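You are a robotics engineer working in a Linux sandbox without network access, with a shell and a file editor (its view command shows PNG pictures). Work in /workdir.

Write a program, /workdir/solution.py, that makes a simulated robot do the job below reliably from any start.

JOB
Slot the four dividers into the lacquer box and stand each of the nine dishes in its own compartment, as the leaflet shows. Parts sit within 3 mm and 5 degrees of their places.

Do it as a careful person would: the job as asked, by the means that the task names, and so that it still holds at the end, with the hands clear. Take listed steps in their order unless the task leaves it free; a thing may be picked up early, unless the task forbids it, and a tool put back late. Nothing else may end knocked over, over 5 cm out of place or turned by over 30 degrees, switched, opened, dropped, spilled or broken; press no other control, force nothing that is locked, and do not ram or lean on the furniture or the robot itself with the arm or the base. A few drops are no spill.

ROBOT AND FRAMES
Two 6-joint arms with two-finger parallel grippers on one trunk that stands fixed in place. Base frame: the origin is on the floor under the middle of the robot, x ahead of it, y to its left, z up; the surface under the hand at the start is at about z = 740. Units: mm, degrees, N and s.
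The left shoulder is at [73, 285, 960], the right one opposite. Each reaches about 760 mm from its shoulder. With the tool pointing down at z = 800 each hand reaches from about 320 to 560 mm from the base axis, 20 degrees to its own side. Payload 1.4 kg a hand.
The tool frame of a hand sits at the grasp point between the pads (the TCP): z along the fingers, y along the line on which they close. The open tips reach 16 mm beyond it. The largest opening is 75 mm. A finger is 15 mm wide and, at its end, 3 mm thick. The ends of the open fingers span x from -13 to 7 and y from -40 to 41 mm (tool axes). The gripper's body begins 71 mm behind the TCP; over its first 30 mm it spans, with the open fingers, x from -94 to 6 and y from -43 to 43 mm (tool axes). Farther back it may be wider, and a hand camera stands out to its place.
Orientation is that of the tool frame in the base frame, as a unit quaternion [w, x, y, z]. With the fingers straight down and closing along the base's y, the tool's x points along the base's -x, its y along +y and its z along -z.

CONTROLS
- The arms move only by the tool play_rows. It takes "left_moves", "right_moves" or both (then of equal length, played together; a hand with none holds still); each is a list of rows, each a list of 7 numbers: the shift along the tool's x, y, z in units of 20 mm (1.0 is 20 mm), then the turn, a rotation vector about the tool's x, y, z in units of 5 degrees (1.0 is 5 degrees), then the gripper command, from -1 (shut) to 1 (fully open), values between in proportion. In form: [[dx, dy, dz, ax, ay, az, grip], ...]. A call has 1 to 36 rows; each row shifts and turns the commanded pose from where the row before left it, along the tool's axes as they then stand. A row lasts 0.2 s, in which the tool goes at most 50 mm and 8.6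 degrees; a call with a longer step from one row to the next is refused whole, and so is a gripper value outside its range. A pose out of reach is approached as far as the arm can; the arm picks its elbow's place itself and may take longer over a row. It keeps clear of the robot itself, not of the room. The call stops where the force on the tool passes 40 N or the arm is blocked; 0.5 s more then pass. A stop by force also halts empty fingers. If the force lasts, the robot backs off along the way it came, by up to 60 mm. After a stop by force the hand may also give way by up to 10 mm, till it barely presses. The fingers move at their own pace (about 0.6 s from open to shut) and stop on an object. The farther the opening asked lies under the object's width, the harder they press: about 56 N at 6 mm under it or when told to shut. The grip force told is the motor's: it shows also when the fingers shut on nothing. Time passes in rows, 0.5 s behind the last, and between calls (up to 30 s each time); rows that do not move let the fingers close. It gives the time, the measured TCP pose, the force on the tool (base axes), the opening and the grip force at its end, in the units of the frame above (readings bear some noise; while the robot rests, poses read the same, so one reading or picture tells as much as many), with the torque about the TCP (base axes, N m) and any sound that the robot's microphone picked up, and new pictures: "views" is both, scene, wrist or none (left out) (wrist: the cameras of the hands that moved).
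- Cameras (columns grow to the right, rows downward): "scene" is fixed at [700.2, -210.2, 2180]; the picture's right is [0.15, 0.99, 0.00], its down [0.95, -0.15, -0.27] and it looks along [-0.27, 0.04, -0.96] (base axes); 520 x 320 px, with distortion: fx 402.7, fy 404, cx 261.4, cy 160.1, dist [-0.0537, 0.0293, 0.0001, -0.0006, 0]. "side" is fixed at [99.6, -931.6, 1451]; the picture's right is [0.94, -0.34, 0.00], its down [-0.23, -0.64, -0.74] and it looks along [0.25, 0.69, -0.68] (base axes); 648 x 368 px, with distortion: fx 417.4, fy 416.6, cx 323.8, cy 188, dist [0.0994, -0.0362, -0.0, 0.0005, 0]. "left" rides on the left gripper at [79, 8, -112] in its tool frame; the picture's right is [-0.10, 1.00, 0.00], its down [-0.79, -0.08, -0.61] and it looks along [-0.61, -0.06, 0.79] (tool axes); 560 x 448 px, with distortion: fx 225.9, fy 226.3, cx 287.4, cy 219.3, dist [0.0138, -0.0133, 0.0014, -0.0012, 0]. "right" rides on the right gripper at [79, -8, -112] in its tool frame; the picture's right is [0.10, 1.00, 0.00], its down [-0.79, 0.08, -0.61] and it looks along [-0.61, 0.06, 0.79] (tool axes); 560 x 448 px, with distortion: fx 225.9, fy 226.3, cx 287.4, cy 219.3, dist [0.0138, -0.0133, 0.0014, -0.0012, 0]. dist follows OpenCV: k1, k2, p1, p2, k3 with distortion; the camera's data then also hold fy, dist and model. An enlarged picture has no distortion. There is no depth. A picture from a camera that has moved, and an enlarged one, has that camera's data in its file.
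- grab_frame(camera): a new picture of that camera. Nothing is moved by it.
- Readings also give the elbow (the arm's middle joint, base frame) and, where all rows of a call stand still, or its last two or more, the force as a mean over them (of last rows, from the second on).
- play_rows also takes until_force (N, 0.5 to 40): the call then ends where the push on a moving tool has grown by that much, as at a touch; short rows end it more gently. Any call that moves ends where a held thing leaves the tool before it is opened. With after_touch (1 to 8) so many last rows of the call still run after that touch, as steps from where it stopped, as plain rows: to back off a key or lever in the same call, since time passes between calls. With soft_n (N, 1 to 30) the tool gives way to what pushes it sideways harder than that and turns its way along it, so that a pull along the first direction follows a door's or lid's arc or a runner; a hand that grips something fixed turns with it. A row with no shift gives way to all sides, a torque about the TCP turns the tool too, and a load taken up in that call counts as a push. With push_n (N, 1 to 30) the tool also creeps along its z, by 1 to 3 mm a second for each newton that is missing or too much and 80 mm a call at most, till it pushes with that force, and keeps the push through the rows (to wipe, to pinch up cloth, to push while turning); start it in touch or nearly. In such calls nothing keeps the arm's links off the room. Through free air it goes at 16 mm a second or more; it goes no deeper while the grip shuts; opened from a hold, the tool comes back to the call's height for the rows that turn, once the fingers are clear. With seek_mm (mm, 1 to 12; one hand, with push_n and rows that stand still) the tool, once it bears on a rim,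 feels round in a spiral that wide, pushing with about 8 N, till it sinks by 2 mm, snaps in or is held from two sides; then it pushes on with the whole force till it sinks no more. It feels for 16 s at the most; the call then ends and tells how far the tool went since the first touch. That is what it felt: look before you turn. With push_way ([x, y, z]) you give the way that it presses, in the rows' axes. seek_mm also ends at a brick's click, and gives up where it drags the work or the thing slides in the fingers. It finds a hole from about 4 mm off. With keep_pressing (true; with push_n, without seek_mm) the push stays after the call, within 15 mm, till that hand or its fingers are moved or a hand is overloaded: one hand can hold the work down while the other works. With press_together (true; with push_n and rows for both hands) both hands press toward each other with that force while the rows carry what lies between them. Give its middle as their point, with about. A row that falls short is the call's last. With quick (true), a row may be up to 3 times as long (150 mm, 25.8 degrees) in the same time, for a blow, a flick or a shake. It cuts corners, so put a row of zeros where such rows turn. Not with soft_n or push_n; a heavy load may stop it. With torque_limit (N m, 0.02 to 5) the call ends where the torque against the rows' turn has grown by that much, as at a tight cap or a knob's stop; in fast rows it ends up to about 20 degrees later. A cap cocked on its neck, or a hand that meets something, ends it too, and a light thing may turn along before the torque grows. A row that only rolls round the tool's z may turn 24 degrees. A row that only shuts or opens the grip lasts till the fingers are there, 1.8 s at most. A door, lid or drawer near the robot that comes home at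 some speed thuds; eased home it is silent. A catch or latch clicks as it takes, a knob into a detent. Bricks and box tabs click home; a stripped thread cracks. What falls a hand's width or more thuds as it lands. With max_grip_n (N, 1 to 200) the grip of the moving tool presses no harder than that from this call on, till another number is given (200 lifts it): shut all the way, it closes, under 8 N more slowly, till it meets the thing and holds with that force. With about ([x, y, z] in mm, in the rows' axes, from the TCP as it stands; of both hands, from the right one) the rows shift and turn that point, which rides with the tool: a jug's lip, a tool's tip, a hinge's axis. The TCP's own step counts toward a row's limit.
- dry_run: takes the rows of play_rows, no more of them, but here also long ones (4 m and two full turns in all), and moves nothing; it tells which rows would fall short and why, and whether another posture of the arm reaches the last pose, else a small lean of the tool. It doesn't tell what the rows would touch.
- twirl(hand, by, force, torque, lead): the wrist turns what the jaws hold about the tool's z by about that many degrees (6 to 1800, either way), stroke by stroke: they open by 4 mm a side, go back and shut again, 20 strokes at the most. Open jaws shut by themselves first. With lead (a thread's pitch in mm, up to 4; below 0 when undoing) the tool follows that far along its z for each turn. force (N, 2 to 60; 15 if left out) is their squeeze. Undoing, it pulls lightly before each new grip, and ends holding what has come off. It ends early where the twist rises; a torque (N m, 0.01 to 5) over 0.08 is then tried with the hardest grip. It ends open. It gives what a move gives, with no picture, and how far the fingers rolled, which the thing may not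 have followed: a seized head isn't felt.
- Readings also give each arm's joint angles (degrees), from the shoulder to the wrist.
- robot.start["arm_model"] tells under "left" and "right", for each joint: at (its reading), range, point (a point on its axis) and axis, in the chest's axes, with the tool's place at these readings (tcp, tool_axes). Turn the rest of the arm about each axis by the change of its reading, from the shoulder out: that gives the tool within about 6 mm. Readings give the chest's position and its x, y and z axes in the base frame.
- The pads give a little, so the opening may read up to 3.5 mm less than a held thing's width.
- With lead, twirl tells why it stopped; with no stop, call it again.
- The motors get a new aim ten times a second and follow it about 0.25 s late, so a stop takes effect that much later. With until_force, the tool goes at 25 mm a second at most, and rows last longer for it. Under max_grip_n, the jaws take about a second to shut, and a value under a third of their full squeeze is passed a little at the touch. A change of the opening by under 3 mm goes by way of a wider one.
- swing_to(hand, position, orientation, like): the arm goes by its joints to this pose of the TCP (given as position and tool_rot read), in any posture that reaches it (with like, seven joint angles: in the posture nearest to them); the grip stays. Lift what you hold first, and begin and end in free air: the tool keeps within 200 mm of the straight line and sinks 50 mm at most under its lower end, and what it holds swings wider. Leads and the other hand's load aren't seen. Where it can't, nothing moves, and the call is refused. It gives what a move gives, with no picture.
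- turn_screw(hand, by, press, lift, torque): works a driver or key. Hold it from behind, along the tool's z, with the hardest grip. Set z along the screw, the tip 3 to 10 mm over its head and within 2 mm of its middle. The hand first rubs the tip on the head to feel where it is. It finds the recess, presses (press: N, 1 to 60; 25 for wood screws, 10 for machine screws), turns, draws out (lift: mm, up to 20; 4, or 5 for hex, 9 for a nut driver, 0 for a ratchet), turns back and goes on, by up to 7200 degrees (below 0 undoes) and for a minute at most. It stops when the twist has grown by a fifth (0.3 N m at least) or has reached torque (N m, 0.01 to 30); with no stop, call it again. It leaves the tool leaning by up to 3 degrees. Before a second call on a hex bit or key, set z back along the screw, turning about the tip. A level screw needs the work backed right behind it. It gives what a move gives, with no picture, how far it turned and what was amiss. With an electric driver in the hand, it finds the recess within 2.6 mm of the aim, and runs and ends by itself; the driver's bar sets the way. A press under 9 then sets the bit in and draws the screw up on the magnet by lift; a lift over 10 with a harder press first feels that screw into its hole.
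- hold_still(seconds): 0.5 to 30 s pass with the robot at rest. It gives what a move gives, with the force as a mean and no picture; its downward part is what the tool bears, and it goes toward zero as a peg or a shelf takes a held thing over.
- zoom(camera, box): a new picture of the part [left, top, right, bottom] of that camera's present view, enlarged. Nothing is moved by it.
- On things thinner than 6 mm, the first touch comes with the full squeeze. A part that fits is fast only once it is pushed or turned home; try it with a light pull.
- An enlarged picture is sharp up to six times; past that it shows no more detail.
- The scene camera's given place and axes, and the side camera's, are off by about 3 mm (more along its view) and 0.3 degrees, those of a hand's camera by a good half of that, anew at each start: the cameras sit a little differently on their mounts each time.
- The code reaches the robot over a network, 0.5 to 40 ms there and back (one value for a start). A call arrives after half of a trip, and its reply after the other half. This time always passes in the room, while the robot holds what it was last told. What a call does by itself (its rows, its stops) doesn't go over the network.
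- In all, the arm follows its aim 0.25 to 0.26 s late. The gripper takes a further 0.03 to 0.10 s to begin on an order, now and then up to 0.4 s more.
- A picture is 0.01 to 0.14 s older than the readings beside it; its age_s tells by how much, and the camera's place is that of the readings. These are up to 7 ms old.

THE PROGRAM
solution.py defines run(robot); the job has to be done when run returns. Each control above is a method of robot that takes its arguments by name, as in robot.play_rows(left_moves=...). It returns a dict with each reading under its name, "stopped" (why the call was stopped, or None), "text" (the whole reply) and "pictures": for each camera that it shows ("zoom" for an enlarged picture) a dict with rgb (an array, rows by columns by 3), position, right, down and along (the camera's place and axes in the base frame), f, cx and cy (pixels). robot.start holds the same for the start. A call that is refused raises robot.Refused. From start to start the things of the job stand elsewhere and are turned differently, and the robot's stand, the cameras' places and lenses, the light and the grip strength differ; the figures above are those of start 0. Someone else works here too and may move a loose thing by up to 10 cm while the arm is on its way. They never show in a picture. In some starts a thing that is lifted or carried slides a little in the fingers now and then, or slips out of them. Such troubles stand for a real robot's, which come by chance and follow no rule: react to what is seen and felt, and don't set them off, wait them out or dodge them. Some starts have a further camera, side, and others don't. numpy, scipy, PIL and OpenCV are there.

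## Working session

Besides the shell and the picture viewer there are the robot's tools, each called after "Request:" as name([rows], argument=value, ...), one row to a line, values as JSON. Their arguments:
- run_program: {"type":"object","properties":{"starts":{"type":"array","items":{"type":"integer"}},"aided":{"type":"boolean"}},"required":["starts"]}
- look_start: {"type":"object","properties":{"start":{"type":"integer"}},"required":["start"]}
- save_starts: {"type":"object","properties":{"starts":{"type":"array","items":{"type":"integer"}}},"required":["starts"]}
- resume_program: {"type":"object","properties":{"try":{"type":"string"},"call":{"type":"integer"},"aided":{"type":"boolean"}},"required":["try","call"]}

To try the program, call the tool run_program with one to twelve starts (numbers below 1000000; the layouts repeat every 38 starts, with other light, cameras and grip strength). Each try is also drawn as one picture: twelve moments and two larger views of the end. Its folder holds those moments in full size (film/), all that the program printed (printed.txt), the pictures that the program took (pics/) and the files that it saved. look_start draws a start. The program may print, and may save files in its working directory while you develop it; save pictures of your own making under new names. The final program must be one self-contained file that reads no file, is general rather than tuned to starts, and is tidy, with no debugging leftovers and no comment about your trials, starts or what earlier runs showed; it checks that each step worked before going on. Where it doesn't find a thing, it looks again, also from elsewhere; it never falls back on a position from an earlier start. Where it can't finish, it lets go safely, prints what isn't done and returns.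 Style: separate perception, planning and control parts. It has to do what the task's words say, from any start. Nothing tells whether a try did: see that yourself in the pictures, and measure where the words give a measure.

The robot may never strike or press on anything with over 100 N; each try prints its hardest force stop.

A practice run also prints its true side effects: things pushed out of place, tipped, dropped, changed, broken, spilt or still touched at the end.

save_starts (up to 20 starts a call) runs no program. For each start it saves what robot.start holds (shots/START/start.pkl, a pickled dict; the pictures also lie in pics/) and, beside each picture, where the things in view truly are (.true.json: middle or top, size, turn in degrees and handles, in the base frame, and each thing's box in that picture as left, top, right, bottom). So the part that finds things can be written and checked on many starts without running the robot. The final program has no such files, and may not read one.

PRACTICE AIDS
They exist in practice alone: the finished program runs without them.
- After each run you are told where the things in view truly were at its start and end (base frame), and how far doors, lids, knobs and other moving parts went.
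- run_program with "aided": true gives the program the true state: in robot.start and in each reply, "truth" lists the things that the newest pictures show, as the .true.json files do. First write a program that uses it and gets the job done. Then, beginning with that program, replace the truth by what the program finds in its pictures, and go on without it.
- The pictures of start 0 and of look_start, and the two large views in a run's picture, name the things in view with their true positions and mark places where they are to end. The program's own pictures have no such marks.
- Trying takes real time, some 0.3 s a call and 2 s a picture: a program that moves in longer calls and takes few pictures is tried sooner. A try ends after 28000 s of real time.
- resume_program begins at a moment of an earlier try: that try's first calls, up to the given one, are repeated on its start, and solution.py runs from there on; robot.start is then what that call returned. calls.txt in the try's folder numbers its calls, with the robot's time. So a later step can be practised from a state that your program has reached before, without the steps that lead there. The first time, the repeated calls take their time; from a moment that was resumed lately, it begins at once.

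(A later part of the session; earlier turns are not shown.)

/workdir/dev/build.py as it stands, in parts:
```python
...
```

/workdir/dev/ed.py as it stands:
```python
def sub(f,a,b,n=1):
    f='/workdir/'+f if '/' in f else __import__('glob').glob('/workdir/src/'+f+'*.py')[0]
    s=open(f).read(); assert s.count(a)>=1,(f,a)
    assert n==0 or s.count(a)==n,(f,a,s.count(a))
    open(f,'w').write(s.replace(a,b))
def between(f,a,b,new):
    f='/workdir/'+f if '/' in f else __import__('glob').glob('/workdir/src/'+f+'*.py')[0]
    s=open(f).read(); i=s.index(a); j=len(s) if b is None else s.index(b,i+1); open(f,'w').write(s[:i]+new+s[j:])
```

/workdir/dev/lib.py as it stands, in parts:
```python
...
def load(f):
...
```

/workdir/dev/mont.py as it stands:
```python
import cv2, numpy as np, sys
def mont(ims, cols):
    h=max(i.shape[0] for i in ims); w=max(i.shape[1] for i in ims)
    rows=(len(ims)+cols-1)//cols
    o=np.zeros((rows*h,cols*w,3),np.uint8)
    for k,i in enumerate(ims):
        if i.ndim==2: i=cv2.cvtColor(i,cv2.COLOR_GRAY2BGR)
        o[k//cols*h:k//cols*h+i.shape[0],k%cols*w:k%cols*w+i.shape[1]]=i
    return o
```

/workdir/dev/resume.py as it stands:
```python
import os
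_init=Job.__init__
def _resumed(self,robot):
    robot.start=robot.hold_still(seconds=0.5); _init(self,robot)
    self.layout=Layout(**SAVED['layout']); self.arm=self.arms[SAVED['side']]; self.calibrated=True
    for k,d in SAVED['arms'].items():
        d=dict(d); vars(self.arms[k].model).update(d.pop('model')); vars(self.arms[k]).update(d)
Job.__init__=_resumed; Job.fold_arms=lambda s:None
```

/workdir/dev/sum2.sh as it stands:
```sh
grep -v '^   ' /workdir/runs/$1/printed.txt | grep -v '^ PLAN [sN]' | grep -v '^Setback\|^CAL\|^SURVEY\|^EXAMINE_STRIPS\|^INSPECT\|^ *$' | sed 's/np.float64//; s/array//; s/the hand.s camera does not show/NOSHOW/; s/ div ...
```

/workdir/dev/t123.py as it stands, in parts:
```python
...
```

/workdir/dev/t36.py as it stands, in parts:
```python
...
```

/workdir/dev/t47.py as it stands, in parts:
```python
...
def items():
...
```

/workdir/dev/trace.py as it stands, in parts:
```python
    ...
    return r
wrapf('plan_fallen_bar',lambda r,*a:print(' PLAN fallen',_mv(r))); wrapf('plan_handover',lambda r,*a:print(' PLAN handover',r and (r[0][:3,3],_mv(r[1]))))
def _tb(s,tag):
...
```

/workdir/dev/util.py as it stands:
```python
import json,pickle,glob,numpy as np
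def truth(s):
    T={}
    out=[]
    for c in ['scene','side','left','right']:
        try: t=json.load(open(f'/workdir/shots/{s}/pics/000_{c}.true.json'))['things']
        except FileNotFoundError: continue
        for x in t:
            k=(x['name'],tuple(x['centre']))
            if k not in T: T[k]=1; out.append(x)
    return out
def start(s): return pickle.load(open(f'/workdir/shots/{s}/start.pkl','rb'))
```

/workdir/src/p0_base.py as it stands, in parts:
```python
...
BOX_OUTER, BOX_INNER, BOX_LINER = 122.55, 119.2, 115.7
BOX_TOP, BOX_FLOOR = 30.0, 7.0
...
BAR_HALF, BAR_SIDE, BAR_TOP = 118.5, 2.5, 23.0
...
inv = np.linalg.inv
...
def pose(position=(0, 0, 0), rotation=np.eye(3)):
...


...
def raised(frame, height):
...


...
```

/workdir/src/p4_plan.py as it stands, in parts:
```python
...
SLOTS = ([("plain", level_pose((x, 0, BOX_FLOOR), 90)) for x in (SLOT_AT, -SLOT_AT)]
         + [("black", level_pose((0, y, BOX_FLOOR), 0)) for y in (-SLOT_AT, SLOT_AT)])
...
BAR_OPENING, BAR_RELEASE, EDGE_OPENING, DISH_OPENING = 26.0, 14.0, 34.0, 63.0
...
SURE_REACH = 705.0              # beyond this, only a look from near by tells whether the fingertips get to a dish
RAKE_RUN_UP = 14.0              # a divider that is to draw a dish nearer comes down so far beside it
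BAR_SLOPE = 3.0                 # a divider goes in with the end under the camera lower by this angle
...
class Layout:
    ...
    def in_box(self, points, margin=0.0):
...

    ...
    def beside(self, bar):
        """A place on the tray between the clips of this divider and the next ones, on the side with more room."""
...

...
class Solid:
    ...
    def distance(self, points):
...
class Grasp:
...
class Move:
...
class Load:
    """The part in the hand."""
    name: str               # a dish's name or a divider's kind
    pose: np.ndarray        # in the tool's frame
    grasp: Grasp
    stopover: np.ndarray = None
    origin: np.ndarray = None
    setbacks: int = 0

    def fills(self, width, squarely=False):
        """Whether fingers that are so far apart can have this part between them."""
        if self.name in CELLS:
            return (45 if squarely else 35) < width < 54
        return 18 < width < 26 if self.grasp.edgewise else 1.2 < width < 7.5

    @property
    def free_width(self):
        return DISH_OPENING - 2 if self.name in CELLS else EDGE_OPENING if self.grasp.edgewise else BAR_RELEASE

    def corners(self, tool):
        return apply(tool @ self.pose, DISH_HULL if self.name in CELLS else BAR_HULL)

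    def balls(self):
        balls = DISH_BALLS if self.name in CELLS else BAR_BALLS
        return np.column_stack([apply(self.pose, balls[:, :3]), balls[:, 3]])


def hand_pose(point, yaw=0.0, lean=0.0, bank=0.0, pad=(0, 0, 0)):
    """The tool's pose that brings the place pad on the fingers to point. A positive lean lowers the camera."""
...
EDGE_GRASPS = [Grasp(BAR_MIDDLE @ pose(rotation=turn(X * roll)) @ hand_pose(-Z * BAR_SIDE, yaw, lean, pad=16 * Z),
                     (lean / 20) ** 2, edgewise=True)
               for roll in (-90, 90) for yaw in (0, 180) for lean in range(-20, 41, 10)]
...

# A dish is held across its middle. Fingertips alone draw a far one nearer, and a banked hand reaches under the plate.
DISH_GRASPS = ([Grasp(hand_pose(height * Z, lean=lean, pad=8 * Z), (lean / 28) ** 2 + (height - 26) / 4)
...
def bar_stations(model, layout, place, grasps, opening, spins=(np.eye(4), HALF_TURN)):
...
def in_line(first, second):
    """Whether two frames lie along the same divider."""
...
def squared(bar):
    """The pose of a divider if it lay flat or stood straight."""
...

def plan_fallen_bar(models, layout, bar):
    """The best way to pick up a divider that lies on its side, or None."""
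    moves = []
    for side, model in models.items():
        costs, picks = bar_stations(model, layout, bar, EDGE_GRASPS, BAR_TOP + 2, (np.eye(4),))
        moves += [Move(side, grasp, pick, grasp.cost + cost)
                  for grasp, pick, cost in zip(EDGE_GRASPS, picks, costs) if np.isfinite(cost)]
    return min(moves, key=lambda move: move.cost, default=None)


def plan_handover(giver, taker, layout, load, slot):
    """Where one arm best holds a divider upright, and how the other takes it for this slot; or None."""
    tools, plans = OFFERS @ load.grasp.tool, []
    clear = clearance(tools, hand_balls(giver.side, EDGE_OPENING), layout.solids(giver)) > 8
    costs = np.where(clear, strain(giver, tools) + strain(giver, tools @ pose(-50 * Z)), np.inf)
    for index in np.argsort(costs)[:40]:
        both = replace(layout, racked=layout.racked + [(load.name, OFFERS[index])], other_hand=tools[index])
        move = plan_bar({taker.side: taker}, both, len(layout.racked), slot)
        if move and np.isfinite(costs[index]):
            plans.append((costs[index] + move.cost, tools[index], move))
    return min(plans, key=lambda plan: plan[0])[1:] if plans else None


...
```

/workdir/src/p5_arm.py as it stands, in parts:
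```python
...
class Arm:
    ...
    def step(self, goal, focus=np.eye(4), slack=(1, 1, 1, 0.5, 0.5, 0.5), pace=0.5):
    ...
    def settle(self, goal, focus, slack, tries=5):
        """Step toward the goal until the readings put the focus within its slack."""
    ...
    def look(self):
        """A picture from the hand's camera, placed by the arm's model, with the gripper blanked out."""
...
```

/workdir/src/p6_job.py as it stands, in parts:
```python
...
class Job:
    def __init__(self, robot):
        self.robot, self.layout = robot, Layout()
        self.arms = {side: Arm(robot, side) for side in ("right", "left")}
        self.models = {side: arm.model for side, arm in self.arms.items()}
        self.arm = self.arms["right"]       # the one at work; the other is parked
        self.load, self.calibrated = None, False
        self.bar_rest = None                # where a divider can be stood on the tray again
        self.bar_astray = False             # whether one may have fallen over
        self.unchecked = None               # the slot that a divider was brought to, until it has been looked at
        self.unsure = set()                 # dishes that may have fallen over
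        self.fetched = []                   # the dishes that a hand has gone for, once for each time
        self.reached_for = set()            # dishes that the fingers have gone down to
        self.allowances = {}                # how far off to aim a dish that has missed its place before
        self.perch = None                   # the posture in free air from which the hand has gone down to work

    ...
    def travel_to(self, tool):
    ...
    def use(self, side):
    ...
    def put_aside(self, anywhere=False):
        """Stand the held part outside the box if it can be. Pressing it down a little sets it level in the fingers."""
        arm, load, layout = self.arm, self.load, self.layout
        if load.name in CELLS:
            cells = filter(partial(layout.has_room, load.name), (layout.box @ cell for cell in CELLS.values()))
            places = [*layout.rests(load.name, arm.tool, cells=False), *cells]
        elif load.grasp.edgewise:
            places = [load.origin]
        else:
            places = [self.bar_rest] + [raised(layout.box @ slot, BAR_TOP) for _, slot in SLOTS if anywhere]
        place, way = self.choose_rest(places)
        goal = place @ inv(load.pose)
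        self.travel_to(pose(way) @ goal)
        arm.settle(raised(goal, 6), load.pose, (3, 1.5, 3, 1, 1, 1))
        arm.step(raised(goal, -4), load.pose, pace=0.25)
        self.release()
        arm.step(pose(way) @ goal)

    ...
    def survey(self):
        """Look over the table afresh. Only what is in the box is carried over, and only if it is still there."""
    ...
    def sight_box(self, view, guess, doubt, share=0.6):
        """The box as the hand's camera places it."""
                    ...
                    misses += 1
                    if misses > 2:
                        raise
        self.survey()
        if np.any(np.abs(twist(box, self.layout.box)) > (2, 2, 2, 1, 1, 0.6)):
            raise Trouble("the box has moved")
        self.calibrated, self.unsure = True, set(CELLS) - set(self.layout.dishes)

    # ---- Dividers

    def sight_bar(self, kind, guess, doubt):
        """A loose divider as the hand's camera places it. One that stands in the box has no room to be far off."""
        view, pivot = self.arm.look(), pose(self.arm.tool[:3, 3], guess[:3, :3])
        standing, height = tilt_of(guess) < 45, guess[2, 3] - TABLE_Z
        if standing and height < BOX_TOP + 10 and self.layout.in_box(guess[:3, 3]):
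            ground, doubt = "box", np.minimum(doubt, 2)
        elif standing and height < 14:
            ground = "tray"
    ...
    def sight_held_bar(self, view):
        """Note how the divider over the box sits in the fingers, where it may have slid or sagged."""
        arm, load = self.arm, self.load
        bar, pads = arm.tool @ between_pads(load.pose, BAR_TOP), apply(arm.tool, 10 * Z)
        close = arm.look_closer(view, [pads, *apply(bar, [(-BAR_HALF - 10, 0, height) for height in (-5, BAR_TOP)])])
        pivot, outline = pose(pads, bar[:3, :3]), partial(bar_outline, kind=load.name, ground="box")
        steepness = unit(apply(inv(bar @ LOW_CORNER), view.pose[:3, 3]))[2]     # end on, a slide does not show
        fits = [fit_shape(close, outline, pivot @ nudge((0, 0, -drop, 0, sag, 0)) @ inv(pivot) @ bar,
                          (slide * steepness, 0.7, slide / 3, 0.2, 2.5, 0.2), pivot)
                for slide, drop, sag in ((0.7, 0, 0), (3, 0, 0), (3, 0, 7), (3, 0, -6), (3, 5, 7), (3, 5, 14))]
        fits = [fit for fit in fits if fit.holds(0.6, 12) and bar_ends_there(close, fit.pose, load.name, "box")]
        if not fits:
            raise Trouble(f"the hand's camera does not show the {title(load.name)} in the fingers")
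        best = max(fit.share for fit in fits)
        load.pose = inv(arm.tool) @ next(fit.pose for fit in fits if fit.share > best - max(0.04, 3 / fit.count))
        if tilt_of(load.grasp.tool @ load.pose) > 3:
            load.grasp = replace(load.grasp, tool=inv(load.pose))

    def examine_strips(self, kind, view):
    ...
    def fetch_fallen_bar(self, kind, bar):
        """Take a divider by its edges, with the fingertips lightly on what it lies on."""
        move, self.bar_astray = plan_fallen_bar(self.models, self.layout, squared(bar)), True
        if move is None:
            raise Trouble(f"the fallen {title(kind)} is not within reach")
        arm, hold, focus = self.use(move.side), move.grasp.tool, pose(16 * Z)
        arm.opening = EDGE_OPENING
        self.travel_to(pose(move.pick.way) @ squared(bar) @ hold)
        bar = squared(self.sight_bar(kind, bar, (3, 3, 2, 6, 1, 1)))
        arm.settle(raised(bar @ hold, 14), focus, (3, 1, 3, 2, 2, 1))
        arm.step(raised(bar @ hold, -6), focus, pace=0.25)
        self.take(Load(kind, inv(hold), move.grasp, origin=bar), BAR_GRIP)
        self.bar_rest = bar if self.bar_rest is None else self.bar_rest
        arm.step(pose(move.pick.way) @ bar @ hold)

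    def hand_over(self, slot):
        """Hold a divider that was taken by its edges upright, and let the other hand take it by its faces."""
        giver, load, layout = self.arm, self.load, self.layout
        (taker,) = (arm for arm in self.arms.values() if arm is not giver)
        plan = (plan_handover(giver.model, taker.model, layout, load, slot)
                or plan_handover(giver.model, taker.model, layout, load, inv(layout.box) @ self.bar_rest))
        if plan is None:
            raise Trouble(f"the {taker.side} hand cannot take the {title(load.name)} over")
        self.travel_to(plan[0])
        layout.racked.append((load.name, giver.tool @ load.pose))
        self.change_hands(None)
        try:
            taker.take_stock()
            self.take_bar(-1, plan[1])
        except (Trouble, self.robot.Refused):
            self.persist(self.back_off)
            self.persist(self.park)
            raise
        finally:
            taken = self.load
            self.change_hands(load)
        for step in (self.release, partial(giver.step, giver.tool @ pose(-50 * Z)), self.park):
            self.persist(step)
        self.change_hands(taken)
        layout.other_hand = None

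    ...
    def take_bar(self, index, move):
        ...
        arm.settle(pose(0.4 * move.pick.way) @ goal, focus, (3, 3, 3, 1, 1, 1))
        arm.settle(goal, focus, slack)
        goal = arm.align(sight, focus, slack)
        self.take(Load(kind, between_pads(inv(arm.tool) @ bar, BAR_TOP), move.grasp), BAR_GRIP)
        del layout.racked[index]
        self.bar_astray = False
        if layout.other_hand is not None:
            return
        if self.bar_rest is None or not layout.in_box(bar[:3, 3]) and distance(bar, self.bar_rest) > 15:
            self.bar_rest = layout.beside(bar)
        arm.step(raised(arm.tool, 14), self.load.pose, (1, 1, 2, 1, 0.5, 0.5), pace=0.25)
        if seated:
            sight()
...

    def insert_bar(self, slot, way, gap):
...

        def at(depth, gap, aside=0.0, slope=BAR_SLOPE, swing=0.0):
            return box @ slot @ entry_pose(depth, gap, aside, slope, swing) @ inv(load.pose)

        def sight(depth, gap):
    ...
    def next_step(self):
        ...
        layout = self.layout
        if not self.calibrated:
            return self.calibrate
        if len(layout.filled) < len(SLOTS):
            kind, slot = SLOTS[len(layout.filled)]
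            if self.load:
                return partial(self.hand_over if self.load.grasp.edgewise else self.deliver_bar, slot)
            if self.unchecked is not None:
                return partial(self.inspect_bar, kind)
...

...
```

```bash
cd /workdir; python3 - <<'E'
import glob,re,collections
C=collections.defaultdict(list)
for f in sorted(glob.glob('runs/0[3-5]*/printed.txt')):
    t=open(f).read()
    if 'DROP' in t: continue
    for blk in t.split('DELIVER_BAR')[1:]:
        s=''.join(m[0] for m in re.findall(r'INSERTED (\w+)',blk))
        C[s].append(f.split('/')[1])
for k,v in C.items(): print(repr(k),len(v),v[-14:] if k!='T' else '')
E
cd dev; python3 t123.py; python3 - <<'E'
import json,glob
v=[]
for s in range(38):
    T=json.load(open(f'/workdir/shots/{s}/pics/000_scene.true.json')); T=T if isinstance(T,list) else T.get('things',T)
    v+=[(t['centre'][0],t['centre'][1],t['yaw'],s) for t in T if t['name']=='lacquer box']
print(sorted(v))
E
```

```text
'T' 393 
'FT' 29 ['045_start134', '045_start135', '045_start136', '045_start158', '047_start140', '049_start156', '050_start162', '050_start186', '051_start167', '051_start186', '051_start186', '054_start173', '054_start178', '054_start178']
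'F' 4 ['035_start119', '042_start72', '043_start72', '044_start34']
'FFF' 6 ['042_start72', '044_start34', '047_start143', '054_start176', '054_start176', '054_start176']
'FF' 4 ['042_start72', '043_start72', '044_start34', '045_start158']
'' 29 ['043_start72', '043_start72', '043_start72', '043_start72', '044_start34', '045_start134', '045_start134', '050_start171', '050_start172', '050_start172', '051_start196', '051_start196', '051_start196', '051_start196']
'FFT' 3 ['044_start110', '044_start34', '054_start177']
320 [[0.0, 0.0], [0.0, 0.0], [1.5, 1.8], [1.5, 1.8], [1.2, 1.4], [1.2, 1.3], [1.2, 1.3]]
300 [[0.0, 0.0], [0.0, 0.0], [2.1, 3.0], [2.6, 3.1], [2.5, 2.1], [2.1, 2.1], [2.1, 2.1]]
290 [[0.0, 0.0], [0.0, 0.0], [3.4, 3.5], [3.5, 3.5], [2.6, 2.6], [2.5, 2.5], [2.3, 2.5]]
280 [[0.0, 0.0], [0.1, 0.4], [3.5, 3.5], [3.5, 3.5], [3.1, 3.1], [2.8, 3.0], [2.8, 3.0]]
270 [[0.0, 0.0], [1.5, inf], [3.5, inf], [3.5, inf], [3.5, 4.0], [3.4, 4.0], [3.3, 4.1]]
260 [[0.0, 0.0], [inf, inf], [inf, inf], [inf, inf], [6.6, 9.3], [6.3, 9.3], [4.1, 9.2]]
250 [[0.0, 0.0], [inf, inf], [inf, 3.9], [inf, inf], [9.5, 9.9], [9.4, 10.0], [9.4, 10.0]]
240 [[0.0, 0.0], [inf, inf], [inf, 3.6], [4.0, inf], [inf, inf], [inf, inf], [12.0, inf]]
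230 [[0.0, 0.0], [inf, inf], [inf, 3.5], [3.6, inf], [inf, inf], [inf, inf], [inf, inf]]
[array([-2.51, -4.37, -0.  ]), array([ 1.68, -3.8 , -0.  ])] [[ 156. -576.]
 [ 960.  618.]] [271.6    4.49 740.  ]
[(300.0, 1.0, -92.0, 35), (302.0, -49.0, -89.0, 21), (311.0, 13.0, -88.0, 31), (315.0, -43.0, -95.0, 4), (331.0, -53.0, -90.0, 29), (346.0, -47.0, 87.0, 15), (352.0, -57.0, -90.0, 27), (360.0, -39.0, -88.0, 18), (361.0, -103.0, -90.0, 20), (363.0, -40.0, -90.0, 13), (368.0, -85.0, -87.0, 0), (370.0, -55.0, -91.0, 1), (370.0, 55.0, -90.0, 23), (371.0, -45.0, -92.0, 16), (376.0, -29.0, -90.0, 11), (388.0, -90.0, -88.0, 5), (399.0, -31.0, -90.0, 19), (404.0, -98.0, -93.0, 33), (404.0, -47.0, -92.0, 28), (405.0, -32.0, 179.0, 36), (405.0, 9.0, -91.0, 25), (412.0, -1.0, -89.0, 37), (412.0, 0.0, -87.0, 30), (414.0, 2.0, -91.0, 26), (415.0, -40.0, -94.0, 6), (415.0, 1.0, -87.0, 3), (416.0, 3.0, -88.0, 7), (420.0, -95.0, -90.0, 9), (423.0, 49.0, -91.0, 14), (424.0, -6.0, -90.0, 8), (446.0, -6.0, -91.0, 12), (457.0, -40.0, -93.0, 10), (461.0, 48.0, -87.0, 17), (466.0, -95.0, -91.0, 24), (490.0, 6.0, -5.0, 2), (506.0, -43.0, 97.0, 34), (510.0, 52.0, -84.0, 32), (532.0, 0.0, -90.0, 22)]
```

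```bash
cd /workdir/dev; cat > /tmp/e.py <<'E'
from ed import *
# resting places for dividers
sub('p6','''        self.bar_rest = None                # where a divider can be stood on the tray again
''','''        self.bar_rests = []                 # where a divider can be stood on the tray again, the latest first
''')
sub('p6','''            places = [self.bar_rest] + [raised(layout.box @ slot, BAR_TOP) for _, slot in SLOTS if anywhere]
''','''            places = [rest for rest in self.bar_rests if not any(in_line(rest, bar) for _, bar in layout.racked)]
            places += [raised(layout.box @ slot, BAR_TOP) for _, slot in SLOTS if anywhere]
''')
sub('p6','arm.step(raised(goal, -4), load.pose, pace=0.25)','arm.step(raised(goal, -6), load.pose, pace=0.25)')
sub('p6','''        self.bar_rest = bar if self.bar_rest is None else self.bar_rest
''','''        self.bar_rests = self.bar_rests or [bar]
''')
sub('p6','inv(layout.box) @ self.bar_rest))','inv(layout.box) @ self.bar_rests[0]))')
sub('p6','''        if self.bar_rest is None or not layout.in_box(bar[:3, 3]) and distance(bar, self.bar_rest) > 15:
            self.bar_rest = layout.beside(bar)
''','''        if not layout.in_box(bar[:3, 3]):
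            self.bar_rests.insert(0, bar if any(in_line(bar, rest) for rest in self.bar_rests) else layout.beside(bar))
''')
# steeper entry after a slide
sub('p4','''    setbacks: int = 0

    def fills''','''    sag_doubt: float = 0.0  # by how much more than it seems a divider may hang down, once it has slid
    setbacks: int = 0

    def fills''')
sub('p6','''            load.grasp = replace(load.grasp, tool=inv(load.pose))
''','''            load.grasp, load.sag_doubt = replace(load.grasp, tool=inv(load.pose)), 3.5
''')
sub('p6','''swing=0.0):
            return box @ slot''','''swing=0.0):
            slope += np.interp(depth, (9, 14), (load.sag_doubt, 0))
            return box @ slot''')
# the box
between('p4','def plan_fallen_bar','def plan_handover','''def plan_pick(models, layout, part, grasps, opening):
    """The best way to get one of these grasps on a part, or None."""
    moves = []
    for side, model in models.items():
        costs, picks = bar_stations(model, layout, part, grasps, opening, (np.eye(4),))
        moves += [Move(side, grasp, pick, grasp.cost + cost)
                  for grasp, pick, cost in zip(grasps, picks, costs) if np.isfinite(cost)]
    return min(moves, key=lambda move: move.cost, default=None)


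''')
sub('p6','''        move, self.bar_astray = plan_fallen_bar(self.models, self.layout, squared(bar)), True
''','''        move, self.bar_astray = plan_pick(self.models, self.layout, squared(bar), EDGE_GRASPS, BAR_TOP + 2), True
''')
sub('p4','''# A dish is held across its middle.''','''# The box is drawn along with the fingers astride its back wall.
WALL_GRASPS = [Grasp(hand_pose((BOX_INNER, aside, BOX_TOP - 6), yaw, pad=8 * Z), abs(aside) / 10)
               for aside in (0, -18, 18) for yaw in (-90, 90)]

# A dish is held across its middle.''')
sub('p4','''RAKE_RUN_UP =''','''BOX_NEAREST = 285.0             # with its middle any nearer, the arms' plate keeps the hands from the box's front
RAKE_RUN_UP =''')
sub('p6','''    # ---- Dividers
''','''    # ---- The box

    def shift_box(self, move):
        """Draw the box a little away from the arms' plate."""
        arm, box, hold, way = self.use(move.side), self.layout.box, move.grasp.tool, pose(move.pick.way)
        arm.opening, shift = BAR_RELEASE, min(BOX_NEAREST + 20 - box[0, 3], 45)
        self.travel_to(way @ box @ hold)
        goal = self.sight_box(arm.look(), box, 4) @ hold
        for height in (20, 0):
            arm.settle(raised(goal, height), pose(16 * Z), (3, 1.2, 2, 2, 2, 1))
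        arm.step(pose(X * shift) @ goal, pace=0.25)
        arm.step(way @ arm.tool)
        self.survey()

    # ---- Dividers
''')
sub('p6','''            return self.calibrate
''','''            return self.calibrate
        if layout.box[0, 3] < BOX_NEAREST and not self.load and self.unchecked is None:
            move = plan_pick(self.models, layout, layout.box, WALL_GRASPS, BAR_RELEASE)
            if move:
                return partial(self.shift_box, move)
''')
E
PYTHONPATH=. python3 /tmp/e.py; sed -i "s/wrapf('plan_fallen_bar'/wrapf('plan_pick'/" trace.py; echo "wrapm(Job,'shift_box',before=lambda s,*a:print('SHIFT_BOX c%d'%STATE['calls']))" >> trace.py; grep -n 'bar_rest\b' ../src/*.py dropbar.py; cat dropbar.py; cat lib.py | head -20
```

```text
_ins=Job.insert_bar
def insert_bar(self,slot,way,gap):
    if 'rng' not in STATE:
        STATE['rng']=np.random.default_rng(int(abs(self.robot.start['left_wrist_force'][0])*10+self.robot.start['left_position'][0]*10))
        STATE['drops']=[int(STATE['rng'].integers(0,2)),int(STATE['rng'].integers(2,4))]
    rng=STATE['rng']; n=len(self.layout.filled)
    if n not in STATE['drops']: return _ins(self,slot,way,gap)
    STATE['drops'].remove(n)
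    arm,load=self.arm,self.load
    above=pose(way)@self.layout.box@slot@showing_pose(load.grasp)
    goal=arm.model.joints(carrying_pose(arm.model,self.layout,load,above))
    path=route(arm.model,arm.joints,goal,np.concatenate([hand_balls(arm.side,5),load.balls()]),self.layout.solids(arm.model),load.pose)
    k=int(len(path)*rng.uniform(0.15,0.7)); rows=[]
    for i,q in enumerate(path[:k+3]):
        if i==k: arm.opening=30
        rows+=arm._rows_to(arm._order(q))
    arm._play(rows); arm.grip(0)
    print('DROPBAR',load.name,k,len(path),'c%d'%STATE['calls'])
    raise Trouble('dropped on purpose')
Job.insert_bar=insert_bar
_und=Job.undone
Job.undone=lambda s:[t for t in _und(s) if 'divider' in t]
MOST_IDLE_STEPS=16
import glob,sys,pickle,json,time
sys.path.insert(0,'/workdir/dev')
from mont import mont
import util
for _f in sorted(glob.glob('/workdir/src/p*.py')): exec(compile(open(_f).read(),_f,'exec'))
np.set_printoptions(precision=2,suppress=True,linewidth=180)
def rpose(r,s):
    q=r[s+'_tool_rot']; return pose(r[s+'_position'],Rotation.from_quat(list(q[1:])+[q[0]]).as_matrix())
def draw(view,sets,mask=None,scale=1):
    im=np.ascontiguousarray(view.rgb[...,::-1].astype(np.uint8))
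    if mask is not None: im[cv2.morphologyEx(mask,cv2.MORPH_GRADIENT,np.ones((2,2)))>0]=(255,0,255)
    im=cv2.resize(im,None,fx=scale,fy=scale,interpolation=cv2.INTER_CUBIC)
    for (fn,T),col in zip(sets,[(0,255,0),(255,255,0),(0,255,255),(255,0,0)]*9):
        p=view.project(apply(T,fn(apply(inv(T),view.pose[:3,3]))[:,0])); p=p[view.shows(p)]
        for u in (p+.5)*scale-.5: cv2.circle(im,tuple(np.round(u*8).astype(int)),4,col,-1,cv2.LINE_AA,3)
    return im
def load(f):
    d=json.load(open(f[:-4]+'.json')); d['rgb']=cv2.imread(f)[...,::-1]; return d
def truths(run):
    L=pickle.load(open(run+'/log.pkl','rb')); return L
```

```bash
cd /workdir; cat > dev/onlybars.py <<'E'
_und=Job.undone
Job.undone=lambda s:[t for t in _und(s) if 'divider' in t]
MOST_IDLE_STEPS=20
E
cat > dev/force1.py <<'E'
BOX_NEAREST=320
_ins=Job.insert_bar
STATE['skip']={1:3,3:6}
def insert_bar(self,slot,way,gap):
    n=len(self.layout.filled)
    if STATE['skip'].get(n):
        STATE['skip'][n]-=1; return False
    self.load.sag_doubt=3.5
    return _ins(self,slot,way,gap)
Job.insert_bar=insert_bar
E
python3 dev/build.py trace onlybars force1
```

```text
(no output)
```

Request:
run_program(starts=[183,35,4], aided=true)

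```text
start 183: the program ran to its end; ended at 862 s after 486 calls; force stops 0; side effects: none; picture: runs/057_start183/film.png
truly, at the start (base frame, mm): lacquer box middle [311.0, 13.0, 755.0], turned -88.0 degrees; plain divider middle [348.0, 312.0, 755.0], turned -1.0 degrees; black divider middle [348.0, 362.0, 755.0], turned -1.0 degrees; plain divider middle [346.0, 212.0, 755.0], turned -1.0 degrees; black divider middle [347.0, 262.0, 755.0], turned -1.0 degrees; black bean dish middle [550.0, -304.0, 761.0], turned -42.0 degrees; egg roll dish middle [465.0, -193.0, 764.0], turned -53.0 degrees; kelp roll dish middle [265.0, -275.0, 764.0], turned -16.0 degrees; fish cake dish middle [438.0, -486.0, 760.0], turned 109.0 degrees; prawn dish middle [248.0, -194.0, 764.0], turned 180.0 degrees; chestnut dish middle [465.0, -275.0, 764.0], turned 95.0 degrees; lotus root dish middle [314.0, -467.0, 760.0], turned -124.0 degrees; salmon roe dish middle [503.0, -82.0, 760.0], turned -87.0 degrees; carrot dish middle [365.0, -275.0, 764.0], turned -154.0 degrees; divider tray middle [347.0, 287.0, 746.0], turned -91.0 degrees; serving tray middle [365.0, -275.0, 746.0], turned -90.0 degrees
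truly, at the end (base frame, mm): lacquer box middle [322.0, 12.0, 755.0], turned -89.0 degrees; plain divider middle [362.0, 12.0, 758.0], turned -89.0 degrees; black divider middle [348.0, 362.0, 755.0], turned -1.0 degrees; plain divider middle [346.0, 212.0, 755.0], turned -1.0 degrees; black divider middle [347.0, 262.0, 755.0], turned -1.0 degrees; black bean dish middle [550.0, -304.0, 761.0], turned -42.0 degrees; egg roll dish middle [465.0, -193.0, 764.0], turned -53.0 degrees; kelp roll dish middle [265.0, -275.0, 764.0], turned -16.0 degrees; fish cake dish middle [438.0, -486.0, 760.0], turned 109.0 degrees; prawn dish middle [248.0, -194.0, 764.0], turned 180.0 degrees; chestnut dish middle [465.0, -275.0, 764.0], turned 95.0 degrees; lotus root dish middle [314.0, -467.0, 760.0], turned -124.0 degrees; salmon roe dish middle [503.0, -82.0, 760.0], turned -87.0 degrees; carrot dish middle [365.0, -275.0, 764.0], turned -154.0 degrees; divider tray middle [347.0, 287.0, 746.0], turned -91.0 degrees

start 35: the program ran to its end; ended at 1027 s after 565 calls; force stops 0; side effects: none; picture: runs/057_start35/film.png
truly, at the start (base frame, mm): lacquer box middle [300.0, 1.0, 755.0], turned -92.0 degrees; plain divider middle [360.0, 310.0, 755.0], turned -1.0 degrees; black divider middle [361.0, 360.0, 755.0], turned -1.0 degrees; plain divider middle [359.0, 210.0, 755.0], turned -1.0 degrees; black divider middle [359.0, 260.0, 755.0], turned -1.0 degrees; black bean dish middle [456.0, -367.0, 764.0], turned -27.0 degrees; egg roll dish middle [491.0, 104.0, 760.0], turned 135.0 degrees; kelp roll dish middle [674.0, -316.0, 760.0], turned 162.0 degrees; fish cake dish middle [456.0, -456.0, 760.0], turned 175.0 degrees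; prawn dish middle [265.0, -193.0, 764.0], turned 58.0 degrees; chestnut dish middle [451.0, -196.0, 764.0], turned -36.0 degrees; lotus root dish middle [367.0, -463.0, 760.0], turned 149.0 degrees; salmon roe dish middle [368.0, -344.0, 764.0], turned -124.0 degrees; carrot dish middle [245.0, -309.0, 764.0], turned -66.0 degrees; divider tray middle [360.0, 285.0, 746.0], turned -91.0 degrees; serving tray middle [365.0, -275.0, 746.0], turned -90.0 degrees
truly, at the end (base frame, mm): lacquer box middle [329.0, 3.0, 755.0], turned -91.0 degrees; plain divider middle [369.0, 2.0, 758.0], turned -91.0 degrees; black divider middle [328.0, -36.0, 758.0], turned -1.0 degrees; plain divider middle [290.0, 4.0, 758.0], turned -91.0 degrees; black divider middle [330.0, 42.0, 758.0], turned -1.0 degrees; black bean dish middle [456.0, -367.0, 764.0], turned -27.0 degrees; egg roll dish middle [491.0, 104.0, 760.0], turned 135.0 degrees; kelp roll dish middle [674.0, -316.0, 760.0], turned 162.0 degrees; fish cake dish middle [456.0, -456.0, 760.0], turned 175.0 degrees; prawn dish middle [265.0, -193.0, 764.0], turned 58.0 degrees; chestnut dish middle [451.0, -196.0, 764.0], turned -36.0 degrees; lotus root dish middle [367.0, -463.0, 760.0], turned 149.0 degrees; salmon roe dish middle [368.0, -344.0, 764.0], turned -124.0 degrees; carrot dish middle [245.0, -309.0, 764.0], turned -66.0 degrees; divider tray middle [360.0, 285.0, 746.0], turned -91.0 degrees; serving tray middle [365.0, -275.0, 746.0], turned -90.0 degrees

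start 4: the program ran to its end; ended at 877 s after 465 calls; force stops 0; side effects: none; picture: runs/057_start4/film.png
truly, at the start (base frame, mm): lacquer box middle [315.0, -43.0, 755.0], turned -95.0 degrees; plain divider middle [365.0, 260.0, 755.0], turned 0.0 degrees; black divider middle [365.0, 310.0, 755.0], turned 0.0 degrees; plain divider middle [365.0, 160.0, 755.0], turned 0.0 degrees; black divider middle [365.0, 210.0, 755.0], turned 0.0 degrees; black bean dish middle [365.0, -407.0, 764.0], turned -90.0 degrees; egg roll dish middle [483.0, -358.0, 764.0], turned 23.0 degrees; kelp roll dish middle [229.0, -547.0, 760.0], turned 80.0 degrees; fish cake dish middle [354.0, -339.0, 764.0], turned 6.0 degrees; prawn dish middle [265.0, -243.0, 764.0], turned 58.0 degrees; chestnut dish middle [544.0, -541.0, 760.0], turned 93.0 degrees; lotus root dish middle [265.0, -407.0, 764.0], turned 132.0 degrees; salmon roe dish middle [399.0, -239.0, 764.0], turned 35.0 degrees; carrot dish middle [432.0, -545.0, 760.0], turned -23.0 degrees; divider tray middle [365.0, 235.0, 746.0], turned -90.0 degrees; serving tray middle [365.0, -325.0, 746.0], turned -90.0 degrees
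truly, at the end (base frame, mm): lacquer box middle [328.0, -42.0, 755.0], turned -95.0 degrees; plain divider middle [365.0, 260.0, 755.0], turned 0.0 degrees; black divider middle [365.0, 310.0, 755.0], turned 0.0 degrees; plain divider middle [365.0, 160.0, 755.0], turned 0.0 degrees; black divider middle [365.0, 210.0, 755.0], turned 0.0 degrees; black bean dish middle [365.0, -407.0, 764.0], turned -90.0 degrees; egg roll dish middle [483.0, -358.0, 764.0], turned 23.0 degrees; kelp roll dish middle [229.0, -547.0, 760.0], turned 80.0 degrees; fish cake dish middle [354.0, -339.0, 764.0], turned 6.0 degrees; prawn dish middle [265.0, -243.0, 764.0], turned 58.0 degrees; chestnut dish middle [544.0, -541.0, 760.0], turned 93.0 degrees; lotus root dish middle [265.0, -407.0, 764.0], turned 132.0 degrees; salmon roe dish middle [399.0, -239.0, 764.0], turned 35.0 degrees; carrot dish middle [432.0, -545.0, 760.0], turned -23.0 degrees; divider tray middle [365.0, 235.0, 746.0], turned -90.0 degrees; serving tray middle [365.0, -325.0, 746.0], turned -90.0 degrees
```

```bash
cd /workdir; for s in 183 35 4; do bash dev/sum2.sh 057_start$s 130 2300; grep -A9 SHIFT_BOX runs/057_start$s/printed.txt | cut -c1-150 | tr -s ' ' | head -22; done
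```

```text
 PLAN fallen spin 0 left lean 0 cost 1.2 |SHIFT_BOX c60| PLAN fallen spin 0 left lean 0 cost 1.2 |SHIFT_BOX c80| PLAN fallen spin 0 left lean 0 cost 1.2 |SHIFT_BOX c98| PLAN fallen spin 0 left lean 0 cost 1.2 |SHIFT_BOX c118| PLAN fallen spin 0 left lean 0 cost 1.3 |SHIFT_BOX c137| PLAN fallen spin 0 left lean 0 cost 1.3 |SHIFT_BOX c158| PLAN fallen spin 0 left lean 0 cost 1.3 |SHIFT_BOX c179| PLAN fallen spin 0 left lean 0 cost 1.3 |SHIFT_BOX c202| PLAN fallen spin 0 left lean 0 cost 1.3 |SHIFT_BOX c227| PLAN fallen spin 0 left lean 0 cost 1.4 |SHIFT_BOX c247| PLAN fallen spin 0 left lean 0 cost 1.4 |SHIFT_BOX c270| PLAN fallen spin 0 left lean 0 cost 1.4 |SHIFT_BOX c287| PLAN fallen spin 0 left lean 0 cost 1.4 |SHIFT_BOX c310| PLAN fallen spin 0 left lean 0 cost 1.4 |SHIFT_BOX c330| PLAN fallen spin 0 left lean 0 cost 1.4 |SHIFT_BOX c355| PLAN fallen spin 0 left lean 0 cost 1.4 |SHIFT_BOX c380|FETCH_BAR plain c402| HELD travel [342.04 306.63 839.21] slope 14.3 yaw -0.8 true [341.0, 314.0, 841.0] 14 -1.0 [801.0, 881.0] [[322.0, 12.0, 755.0]] [|DELIVER_BAR plain c414| HELD travel [360.44 2.07 847.42] slope 14.3 yaw -88.6 true [361.0, 12.0, 847.0] 14 -89.0 [808.0, 887.0] [[322.0, 12.0, 755.0], | HELD travel [361.66 -4.36 819.91] slope 0.4 yaw -88.8 true [363.0, 5.0, 820.0] 0 -89.0 [808.0, 832.0] [[322.0, 12.0, 755.0], [64| HELD before [361.66 -4.36 819.91] slope 0.4 yaw -88.8 true [363.0, 5.0, 820.0] 0 -89.0 [808.0, 832.0] [[322.0, 12.0, 755.0], [64| HELD after [362.09 -3.45 821.1 ] slope 1.5 yaw -88.6 true [363.0, 5.0, 820.0] 0 -89.0 [808.0, 832.0] [[322.0, 12.0, 755.0], [647| INSERTED False| HELD travel [361.85 2.02 848.17] slope 15.6 yaw -88.6 true [362.0, 11.0, 848.0] 14 -89.0 [808.0, 887.0] [[322.0, 12.0, 755.0], | HELD travel [362.81 -5.61 821.33] slope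 1.6 yaw -88.7 true [364.0, 3.0, 820.0] 0 -89.0 [808.0, 832.0] [[322.0, 12.0, 755.0], [64| HELD before [362.81 -5.61 821.33] slope 1.6 yaw -88.7 true [364.0, 3.0, 820.0] 0 -89.0 [808.0, 832.0] [[322.0, 12.0, 755.0], [64| HELD after [362.66 -5.33 819.48] slope -0.4 yaw -88.8 true [364.0, 3.0, 820.0] 0 -89.0 [808.0, 832.0] [[322.0, 12.0, 755.0], [64| INSERTED False| HELD travel [360.69 2.72 846.58] slope 13.3 yaw -88.9 true [361.0, 12.0, 849.0] 15 -89.0 [807.0, 891.0] [[322.0, 12.0, 755.0], | HELD travel [360

SHIFT_BOX c60
 #16 c62 box 0.92/223 [-1.16 -0.15 -0.26 -0.29 0.01 0.05]
 step [-0.34 3.95 0.27 -3.21 0.43 0.31] miss [-0.49 0.62 -3.99 1.04 0.9 -0.13] F [-2. 2. 0.]
 step [ 0.08 0.01 0.11 0.21 -0.1 -0.31] miss [ 0.86 -0.09 -3.58 1.36 1.06 0.09] F [ 3. -2. -0.]
 step [ 0. 0.02 0.12 -0.3 -0.03 0.21] miss [ 0.37 0.13 -2.76 1.26 0.93 -0.12] F [ 1. -2. -1.]
 step [-0.04 0.42 -0.29 0.2 0.01 -0.1 ] miss [ 0.56 -0.47 -0.74 1.49 1.16 0.03] F [-3. 2. -1.]
 step [ 0.05 0.13 4.36 -5.71 0.01 0.1 ] miss [ 0.33 0.26 -0.32 0.61 0.33 -0.12] F [ 0. -1. 1.]
 step [ 1.27 7.05 -13.37 10.61 -1.72 -1.32] miss [ 3.88 -23.24 -0.09 4.94 1.95 -0.13] F [-7. 2. 0.]
 step [-0.03 -1.84 -9.32 11.29 -0.21 0. ] miss [-0.87 -0.23 1.24 0.24 -0.07 0.02] F [-1. 1. 1.]
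SURVEY #17 c80 box [311.15 4.4 ] 1.7 bars 4 + 0 dishes 9 placed 0 leaflet True
--
SHIFT_BOX c80
 #18 c82 box 0.90/224 [-0.86 -0.11 -0.12 -0.36 0.09 0. ]
 step [-0.12 1.98 4.79 -7.12 0.62 0.28] miss [ 0.28 2.02 -1.3 0.05 -0.08 -0.23] F [ 5. -4. -1.]
 step [-0.06 0.32 -0.2 0.39 -0.09 0.01] miss [ 0.83 0.33 0.28 0.48 0.21 -0.18] F [-2. 2. -0.]
 step [ 0.04 2.71 -0.18 -1.78 -0.17 -0.09] miss [ 0.8 0.08 1.61 1.14 0.59 -0.13] F [-3. 2. -0.]
 step [ 1.3 6.47 -12.51 9.41 -1.23 -1.29] miss [ 4.12 -20.05 1.1 4.47 1.93 -0.17] F [-4. 2. 1.]
 step [-0. -1.78 -9.79 11.5 -0.29 -0.1 ] miss [-1.46 0.37 -0.19 0.14 -0.26 0.1 ] F [ 0. -1. 0.]
SURVEY #19 c98 box [314.71 4.46] 1.8 bars 4 + 0 dishes 9 placed 0 leaflet True
 PLAN fallen spin 0 left lean 0 cost 1.2 firm 1 yaw 0 at [119.2 0. 24. ] via None
SHIFT_BOX c98
 #20 c100 box 0.87/220 [-1.2 -0.62 -0.64 -0.27 0.01 0.02]
 PLAN fallen spin 0 right lean 0 cost 1.4 |SHIFT_BOX c59|TROUBLE c66 the right arm cannot reach there [430. -10. 768.] 14.4| PLAN fallen spin 0 left lean 0 cost 2.3 |SHIFT_BOX c80|TROUBLE c86 the left arm cannot reach there [423. -9. 775.] 14.6| PLAN fallen spin 0 right lean 0 cost 2.4 |SHIFT_BOX c99|TROUBLE c106 the right arm cannot reach there [438. -9. 773.] 14.4| PLAN fallen spin 0 right lean 0 cost 3.4 |SHIFT_BOX c120| PLAN fallen spin 0 right lean 0 cost 3.4 |SHIFT_BOX c139| PLAN fallen spin 0 right lean 0 cost 3.6 |SHIFT_BOX c158| PLAN fallen spin 0 right lean 0 cost 3.6 |SHIFT_BOX c179| PLAN fallen spin 0 right lean 0 cost 3.7 |SHIFT_BOX c199| PLAN fallen spin 0 right lean 0 cost 4.0 |SHIFT_BOX c220| PLAN fallen spin 0 right lean 0 cost 4.1 |SHIFT_BOX c241| PLAN fallen spin 0 right lean 0 cost 4.2 |SHIFT_BOX c263| PLAN fallen spin 0 right lean 0 cost 4.6 |SHIFT_BOX c284|FETCH_BAR plain c305| HELD travel [340.75 304.92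 839.84] slope 13.8 yaw -0.9 true [352.0, 310.0, 843.0] 14 -1.0 [804.0, 882.0] [[329.0, 3.0, 755.0]] [3|DELIVER_BAR plain c319| HELD travel [357.85 -10.29 843.74] slope 14.1 yaw -90.9 true [367.0, -4.0, 844.0] 13 -91.0 [806.0, 883.0] [[329.0, 3.0, 755.0], [| HELD travel [360. -17.4 816.93] slope 0.1 yaw -90.9 true [370.0, -12.0, 817.0] 1 -91.0 [804.0, 829.0] [[329.0, 3.0, 755.0], [6| HELD before [360. -17.4 816.93] slope 0.1 yaw -90.9 true [370.0, -12.0, 817.0] 1 -91.0 [804.0, 829.0] [[329.0, 3.0, 755.0], [6| HELD after [360.29 -17.32 816.26] slope -0.9 yaw -90.9 true [370.0, -12.0, 817.0] 1 -91.0 [804.0, 829.0] [[329.0, 3.0, 755.0], [6| INSERTED True|FETCH_BAR plain c342| HELD travel [339.76 204.89 841.18] slope 14.2 yaw -1.0 true [350.0, 211.0, 843.0] 14 -1.0 [804.0, 883.0] [[329.0, 3.0, 755.0], [6|DELIVER_BAR plain c356|PUT_ASIDE| HELD travel [344.81 179.12 810.92] slope -0.3 yaw -0.7 true [356.0, 184.0, 813.0] 1 -1.0 [801.0, 825.0] [[329.0, 3.0, 755.0], [64|TROUBLE c362 the plain does not go into its slot [292. 180. 824.] 14.3|FETCH_BAR plain c382| HELD travel [340.8 178.65 842.45] slope 14.3 yaw -0.7 true [350.0, 184.0, 845.0] 14 -1.0 [804.0, 885.0] [[329.0, 3.0, 755.0], [6|DELIVER_BAR plain c394| HELD travel [280.05 1.9 843.69] slope 13.9 yaw -90.7 true [289.0, 8.0, 844.0] 14 -91.0 [805.0, 884.0] [[329.0, 3.0, 755.0], [6| HELD travel

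SHIFT_BOX c59
 #15 c63 box 0.93/205 [-0.34 0.68 -1.38 0.23 -0.04 -0.04]
 step [ 0.2 4.11 0.32 -3.08 -0.21 -0.11] miss [-0.49 -0.54 -0.8 -1.11 1.26 0.04] F [1. 2. 0.]
 step [ 0.1 0.11 4.71 -5.69 -0.11 -0.08] miss [-0. 0.54 0.67 -0.43 0.7 0.03] F [-2. -0. -0.]
 step [ -2.68 12.08 -22.51 14.51 2.93 2.86] miss [ 2.08 25.14 5.28 -5.43 1.43 -0.05] F [2. 5. 0.]
TROUBLE c66 the right arm cannot reach there [430. -10. 768.] 14.4
Setback: the right arm cannot reach there
SURVEY #16 c80 box [303.55 -5.04] -2.4 bars 4 + 0 dishes 9 placed 0 leaflet True
 PLAN fallen spin 0 left lean 0 cost 2.3 firm 1 yaw 0 at [119.2 0. 24. ] via None
SHIFT_BOX c80
 #17 c83 box 0.90/212 [-0.65 0.03 -2.41 -0.51 0.3 0.03]
 step [-0.14 4.42 -0.07 -3.28 0.79 0.11] miss [0.82 0.28 0.51 1.15 0.96 0.05] F [ 3. -3. -0.]
 step [ 0.15 -0.21 3.59 -4.32 -0.28 0.02] miss [-0.26 2.21 -4.87 0.63 0.14 -0.13] F [-1. 0. 1.]
 step [-0.11 0.69 -0.19 0.43 0.08 -0.12] miss [ 1.38 -0.68 -0.32 1.28 0.82 0.11] F [-3. 3. -0.]
TROUBLE c86 the left arm cannot reach there [423. -9. 775.] 14.6
Setback: the left arm cannot reach there
SURVEY #18 c99 box [303.56 -5.05] -2.4 bars 4 + 0 dishes 9 placed 0 leaflet True
 PLAN fallen spin 0 right lean 0 cost 2.4 firm 1 yaw 0 at [119.2 0. 24. ] via None
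SHIFT_BOX c99
 #19 c103 box 0.93/210 [-0.29 0.05 -0.82 -0.06 -0.01 0. ]
 step [ 0.1 4.1 0.39 -3.31 0.61 0.01] miss [-0.68 1.2 -0.24 -1.29 0.83 0. ] F [0. 0. 0.]
 step [-0.02 0.08 3.99 -5.2 -0.41 -0.1 ] miss [-0.84 -0.97 -1.91 -0.2 0.3 0.12] F [ 2. 1. -0.]
 PLAN fallen spin 0 right lean 0 cost 1.1 |SHIFT_BOX c64| PLAN fallen spin 0 right lean 0 cost 1.2 |SHIFT_BOX c84| PLAN fallen spin 0 right lean 0 cost 1.2 |SHIFT_BOX c104| PLAN fallen spin 0 right lean 0 cost 1.2 |SHIFT_BOX c124| PLAN fallen spin 0 right lean 0 cost 1.2 |SHIFT_BOX c147| PLAN fallen spin 0 right lean 0 cost 1.2 |SHIFT_BOX c167| PLAN fallen spin 0 right lean 0 cost 1.2 |SHIFT_BOX c188| PLAN fallen spin 0 right lean 0 cost 1.2 |SHIFT_BOX c213| PLAN fallen spin 0 right lean 0 cost 1.2 |SHIFT_BOX c236| PLAN fallen spin 0 right lean 0 cost 1.2 |SHIFT_BOX c256| PLAN fallen spin 0 right lean 0 cost 1.2 |SHIFT_BOX c276| PLAN fallen spin 0 right lean 0 cost 1.2 |SHIFT_BOX c297| PLAN fallen spin 0 right lean 0 cost 1.2 |SHIFT_BOX c316| PLAN fallen spin 0 right lean 0 cost 1.2 |SHIFT_BOX c340| PLAN fallen spin 0 right lean 0 cost 1.3 |SHIFT_BOX c363| PLAN fallen spin 0 right lean 0 cost 1.3 |SHIFT_BOX c382| PLAN fallen spin 0 right lean 0 cost 1.3 |SHIFT_BOX c404| PLAN fallen spin 0 right lean 0 cost 1.3 |SHIFT_BOX c423| PLAN fallen spin 0 right lean 0 cost 1.3 |SHIFT_BOX c444|Not in place: plain, plain divider, black divider, black divider|

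SHIFT_BOX c64
 #17 c68 box 0.90/210 [ 0.97 0.63 -1.04 0.5 -0.02 0.03]
 step [-0.09 2.06 4.78 -7.41 -0.68 -0.21] miss [ 0.53 -1.04 -0.02 0.02 0.21 0.14] F [ 3. 3. -0.]
 step [ 0.04 2.89 -0.52 -1.42 0.42 -0.06] miss [-0.46 0.33 0.81 -0.97 0.55 0.16] F [ 3. 2. -1.]
 step [ -1.43 7.08 -13.3 10.31 1.47 1.6 ] miss [ 4.25 23.38 1.12 -5.03 2.1 0.03] F [-3. -1. -1.]
 step [ 0.11 -3.29 -7.01 10.19 0.11 -0.02] miss [-1.07 0.6 -0.26 0.01 -0.14 -0.09] F [ 2. 2. -0.]
SURVEY #18 c84 box [310.96 -28.15] -5.3 bars 4 + 0 dishes 9 placed 0 leaflet True
 PLAN fallen spin 0 right lean 0 cost 1.2 firm 1 yaw 0 at [119.2 0. 24. ] via None
SHIFT_BOX c84
 #19 c87 box 0.89/207 [ 0.24 0.79 -1.87 0.7 -0.01 0.04]
 step [ 0.04 2.11 5. -7.2 -0.58 -0.4 ] miss [ 0.26 1.13 2.17 -0.32 0.19 0.15] F [ 0. 0. -0.]
 step [-0.01 -0.03 0. -0.08 -0.1 0.08] miss [ 0.26 0.49 1.97 -0.17 0.19 0.08] F [2. 1. 1.]
 step [ 0.04 2.12 -0.11 -1.82 -0.02 -0. ] miss [-1.06 -0.63 -1.44 -0.3 0.33 0.04] F [3. 2. 1.]
 step [ -1.14 6.5 -11.88 9.72 1.8 1.11] miss [ 3.13 23.28 0.05 -4.75 1.83 0.11] F [-6. -1. -0.]
 step [ 0.02 -3. -7.62 10.48 0.14 -0. ] miss [-1.08 -0.32 -0.45 0.01 -0.19 -0.03] F [5. 3. 0.]
SURVEY #20 c104 box [311.38 -28.05] -5.3 bars 4 + 0 dishes 9 placed 0 leaflet True
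 PLAN fallen spin 0 right lean 0 cost 1.2 firm 1 yaw 0 at [119.2 0. 24. ] via None
SHIFT_BOX c104
 #21 c107 box 0.88/209 [ 0.61 0.7 -1.52 0.59 0.07 0.04]
 step [-0.06 2.02 5.11 -7.3 -0.49 -0.15] miss [ 1.16 0.71 1.78 -0.44 0.18 0.07] F [ 3. 2. -0.]
 step [ 0.04 2.58 -0.1 -1.59 0.2 -0.03] miss [ 1.1 2.12 1.87 -1.24 0.63 0.06] F [-0. -0. 0.]
 step [ 0. -0.1 -0.02 -0.33 -0.22 0.01] miss [ 0.29 0.19 1.11 -0.75 0.49 0.04] F [-2. -2. -0.]
```

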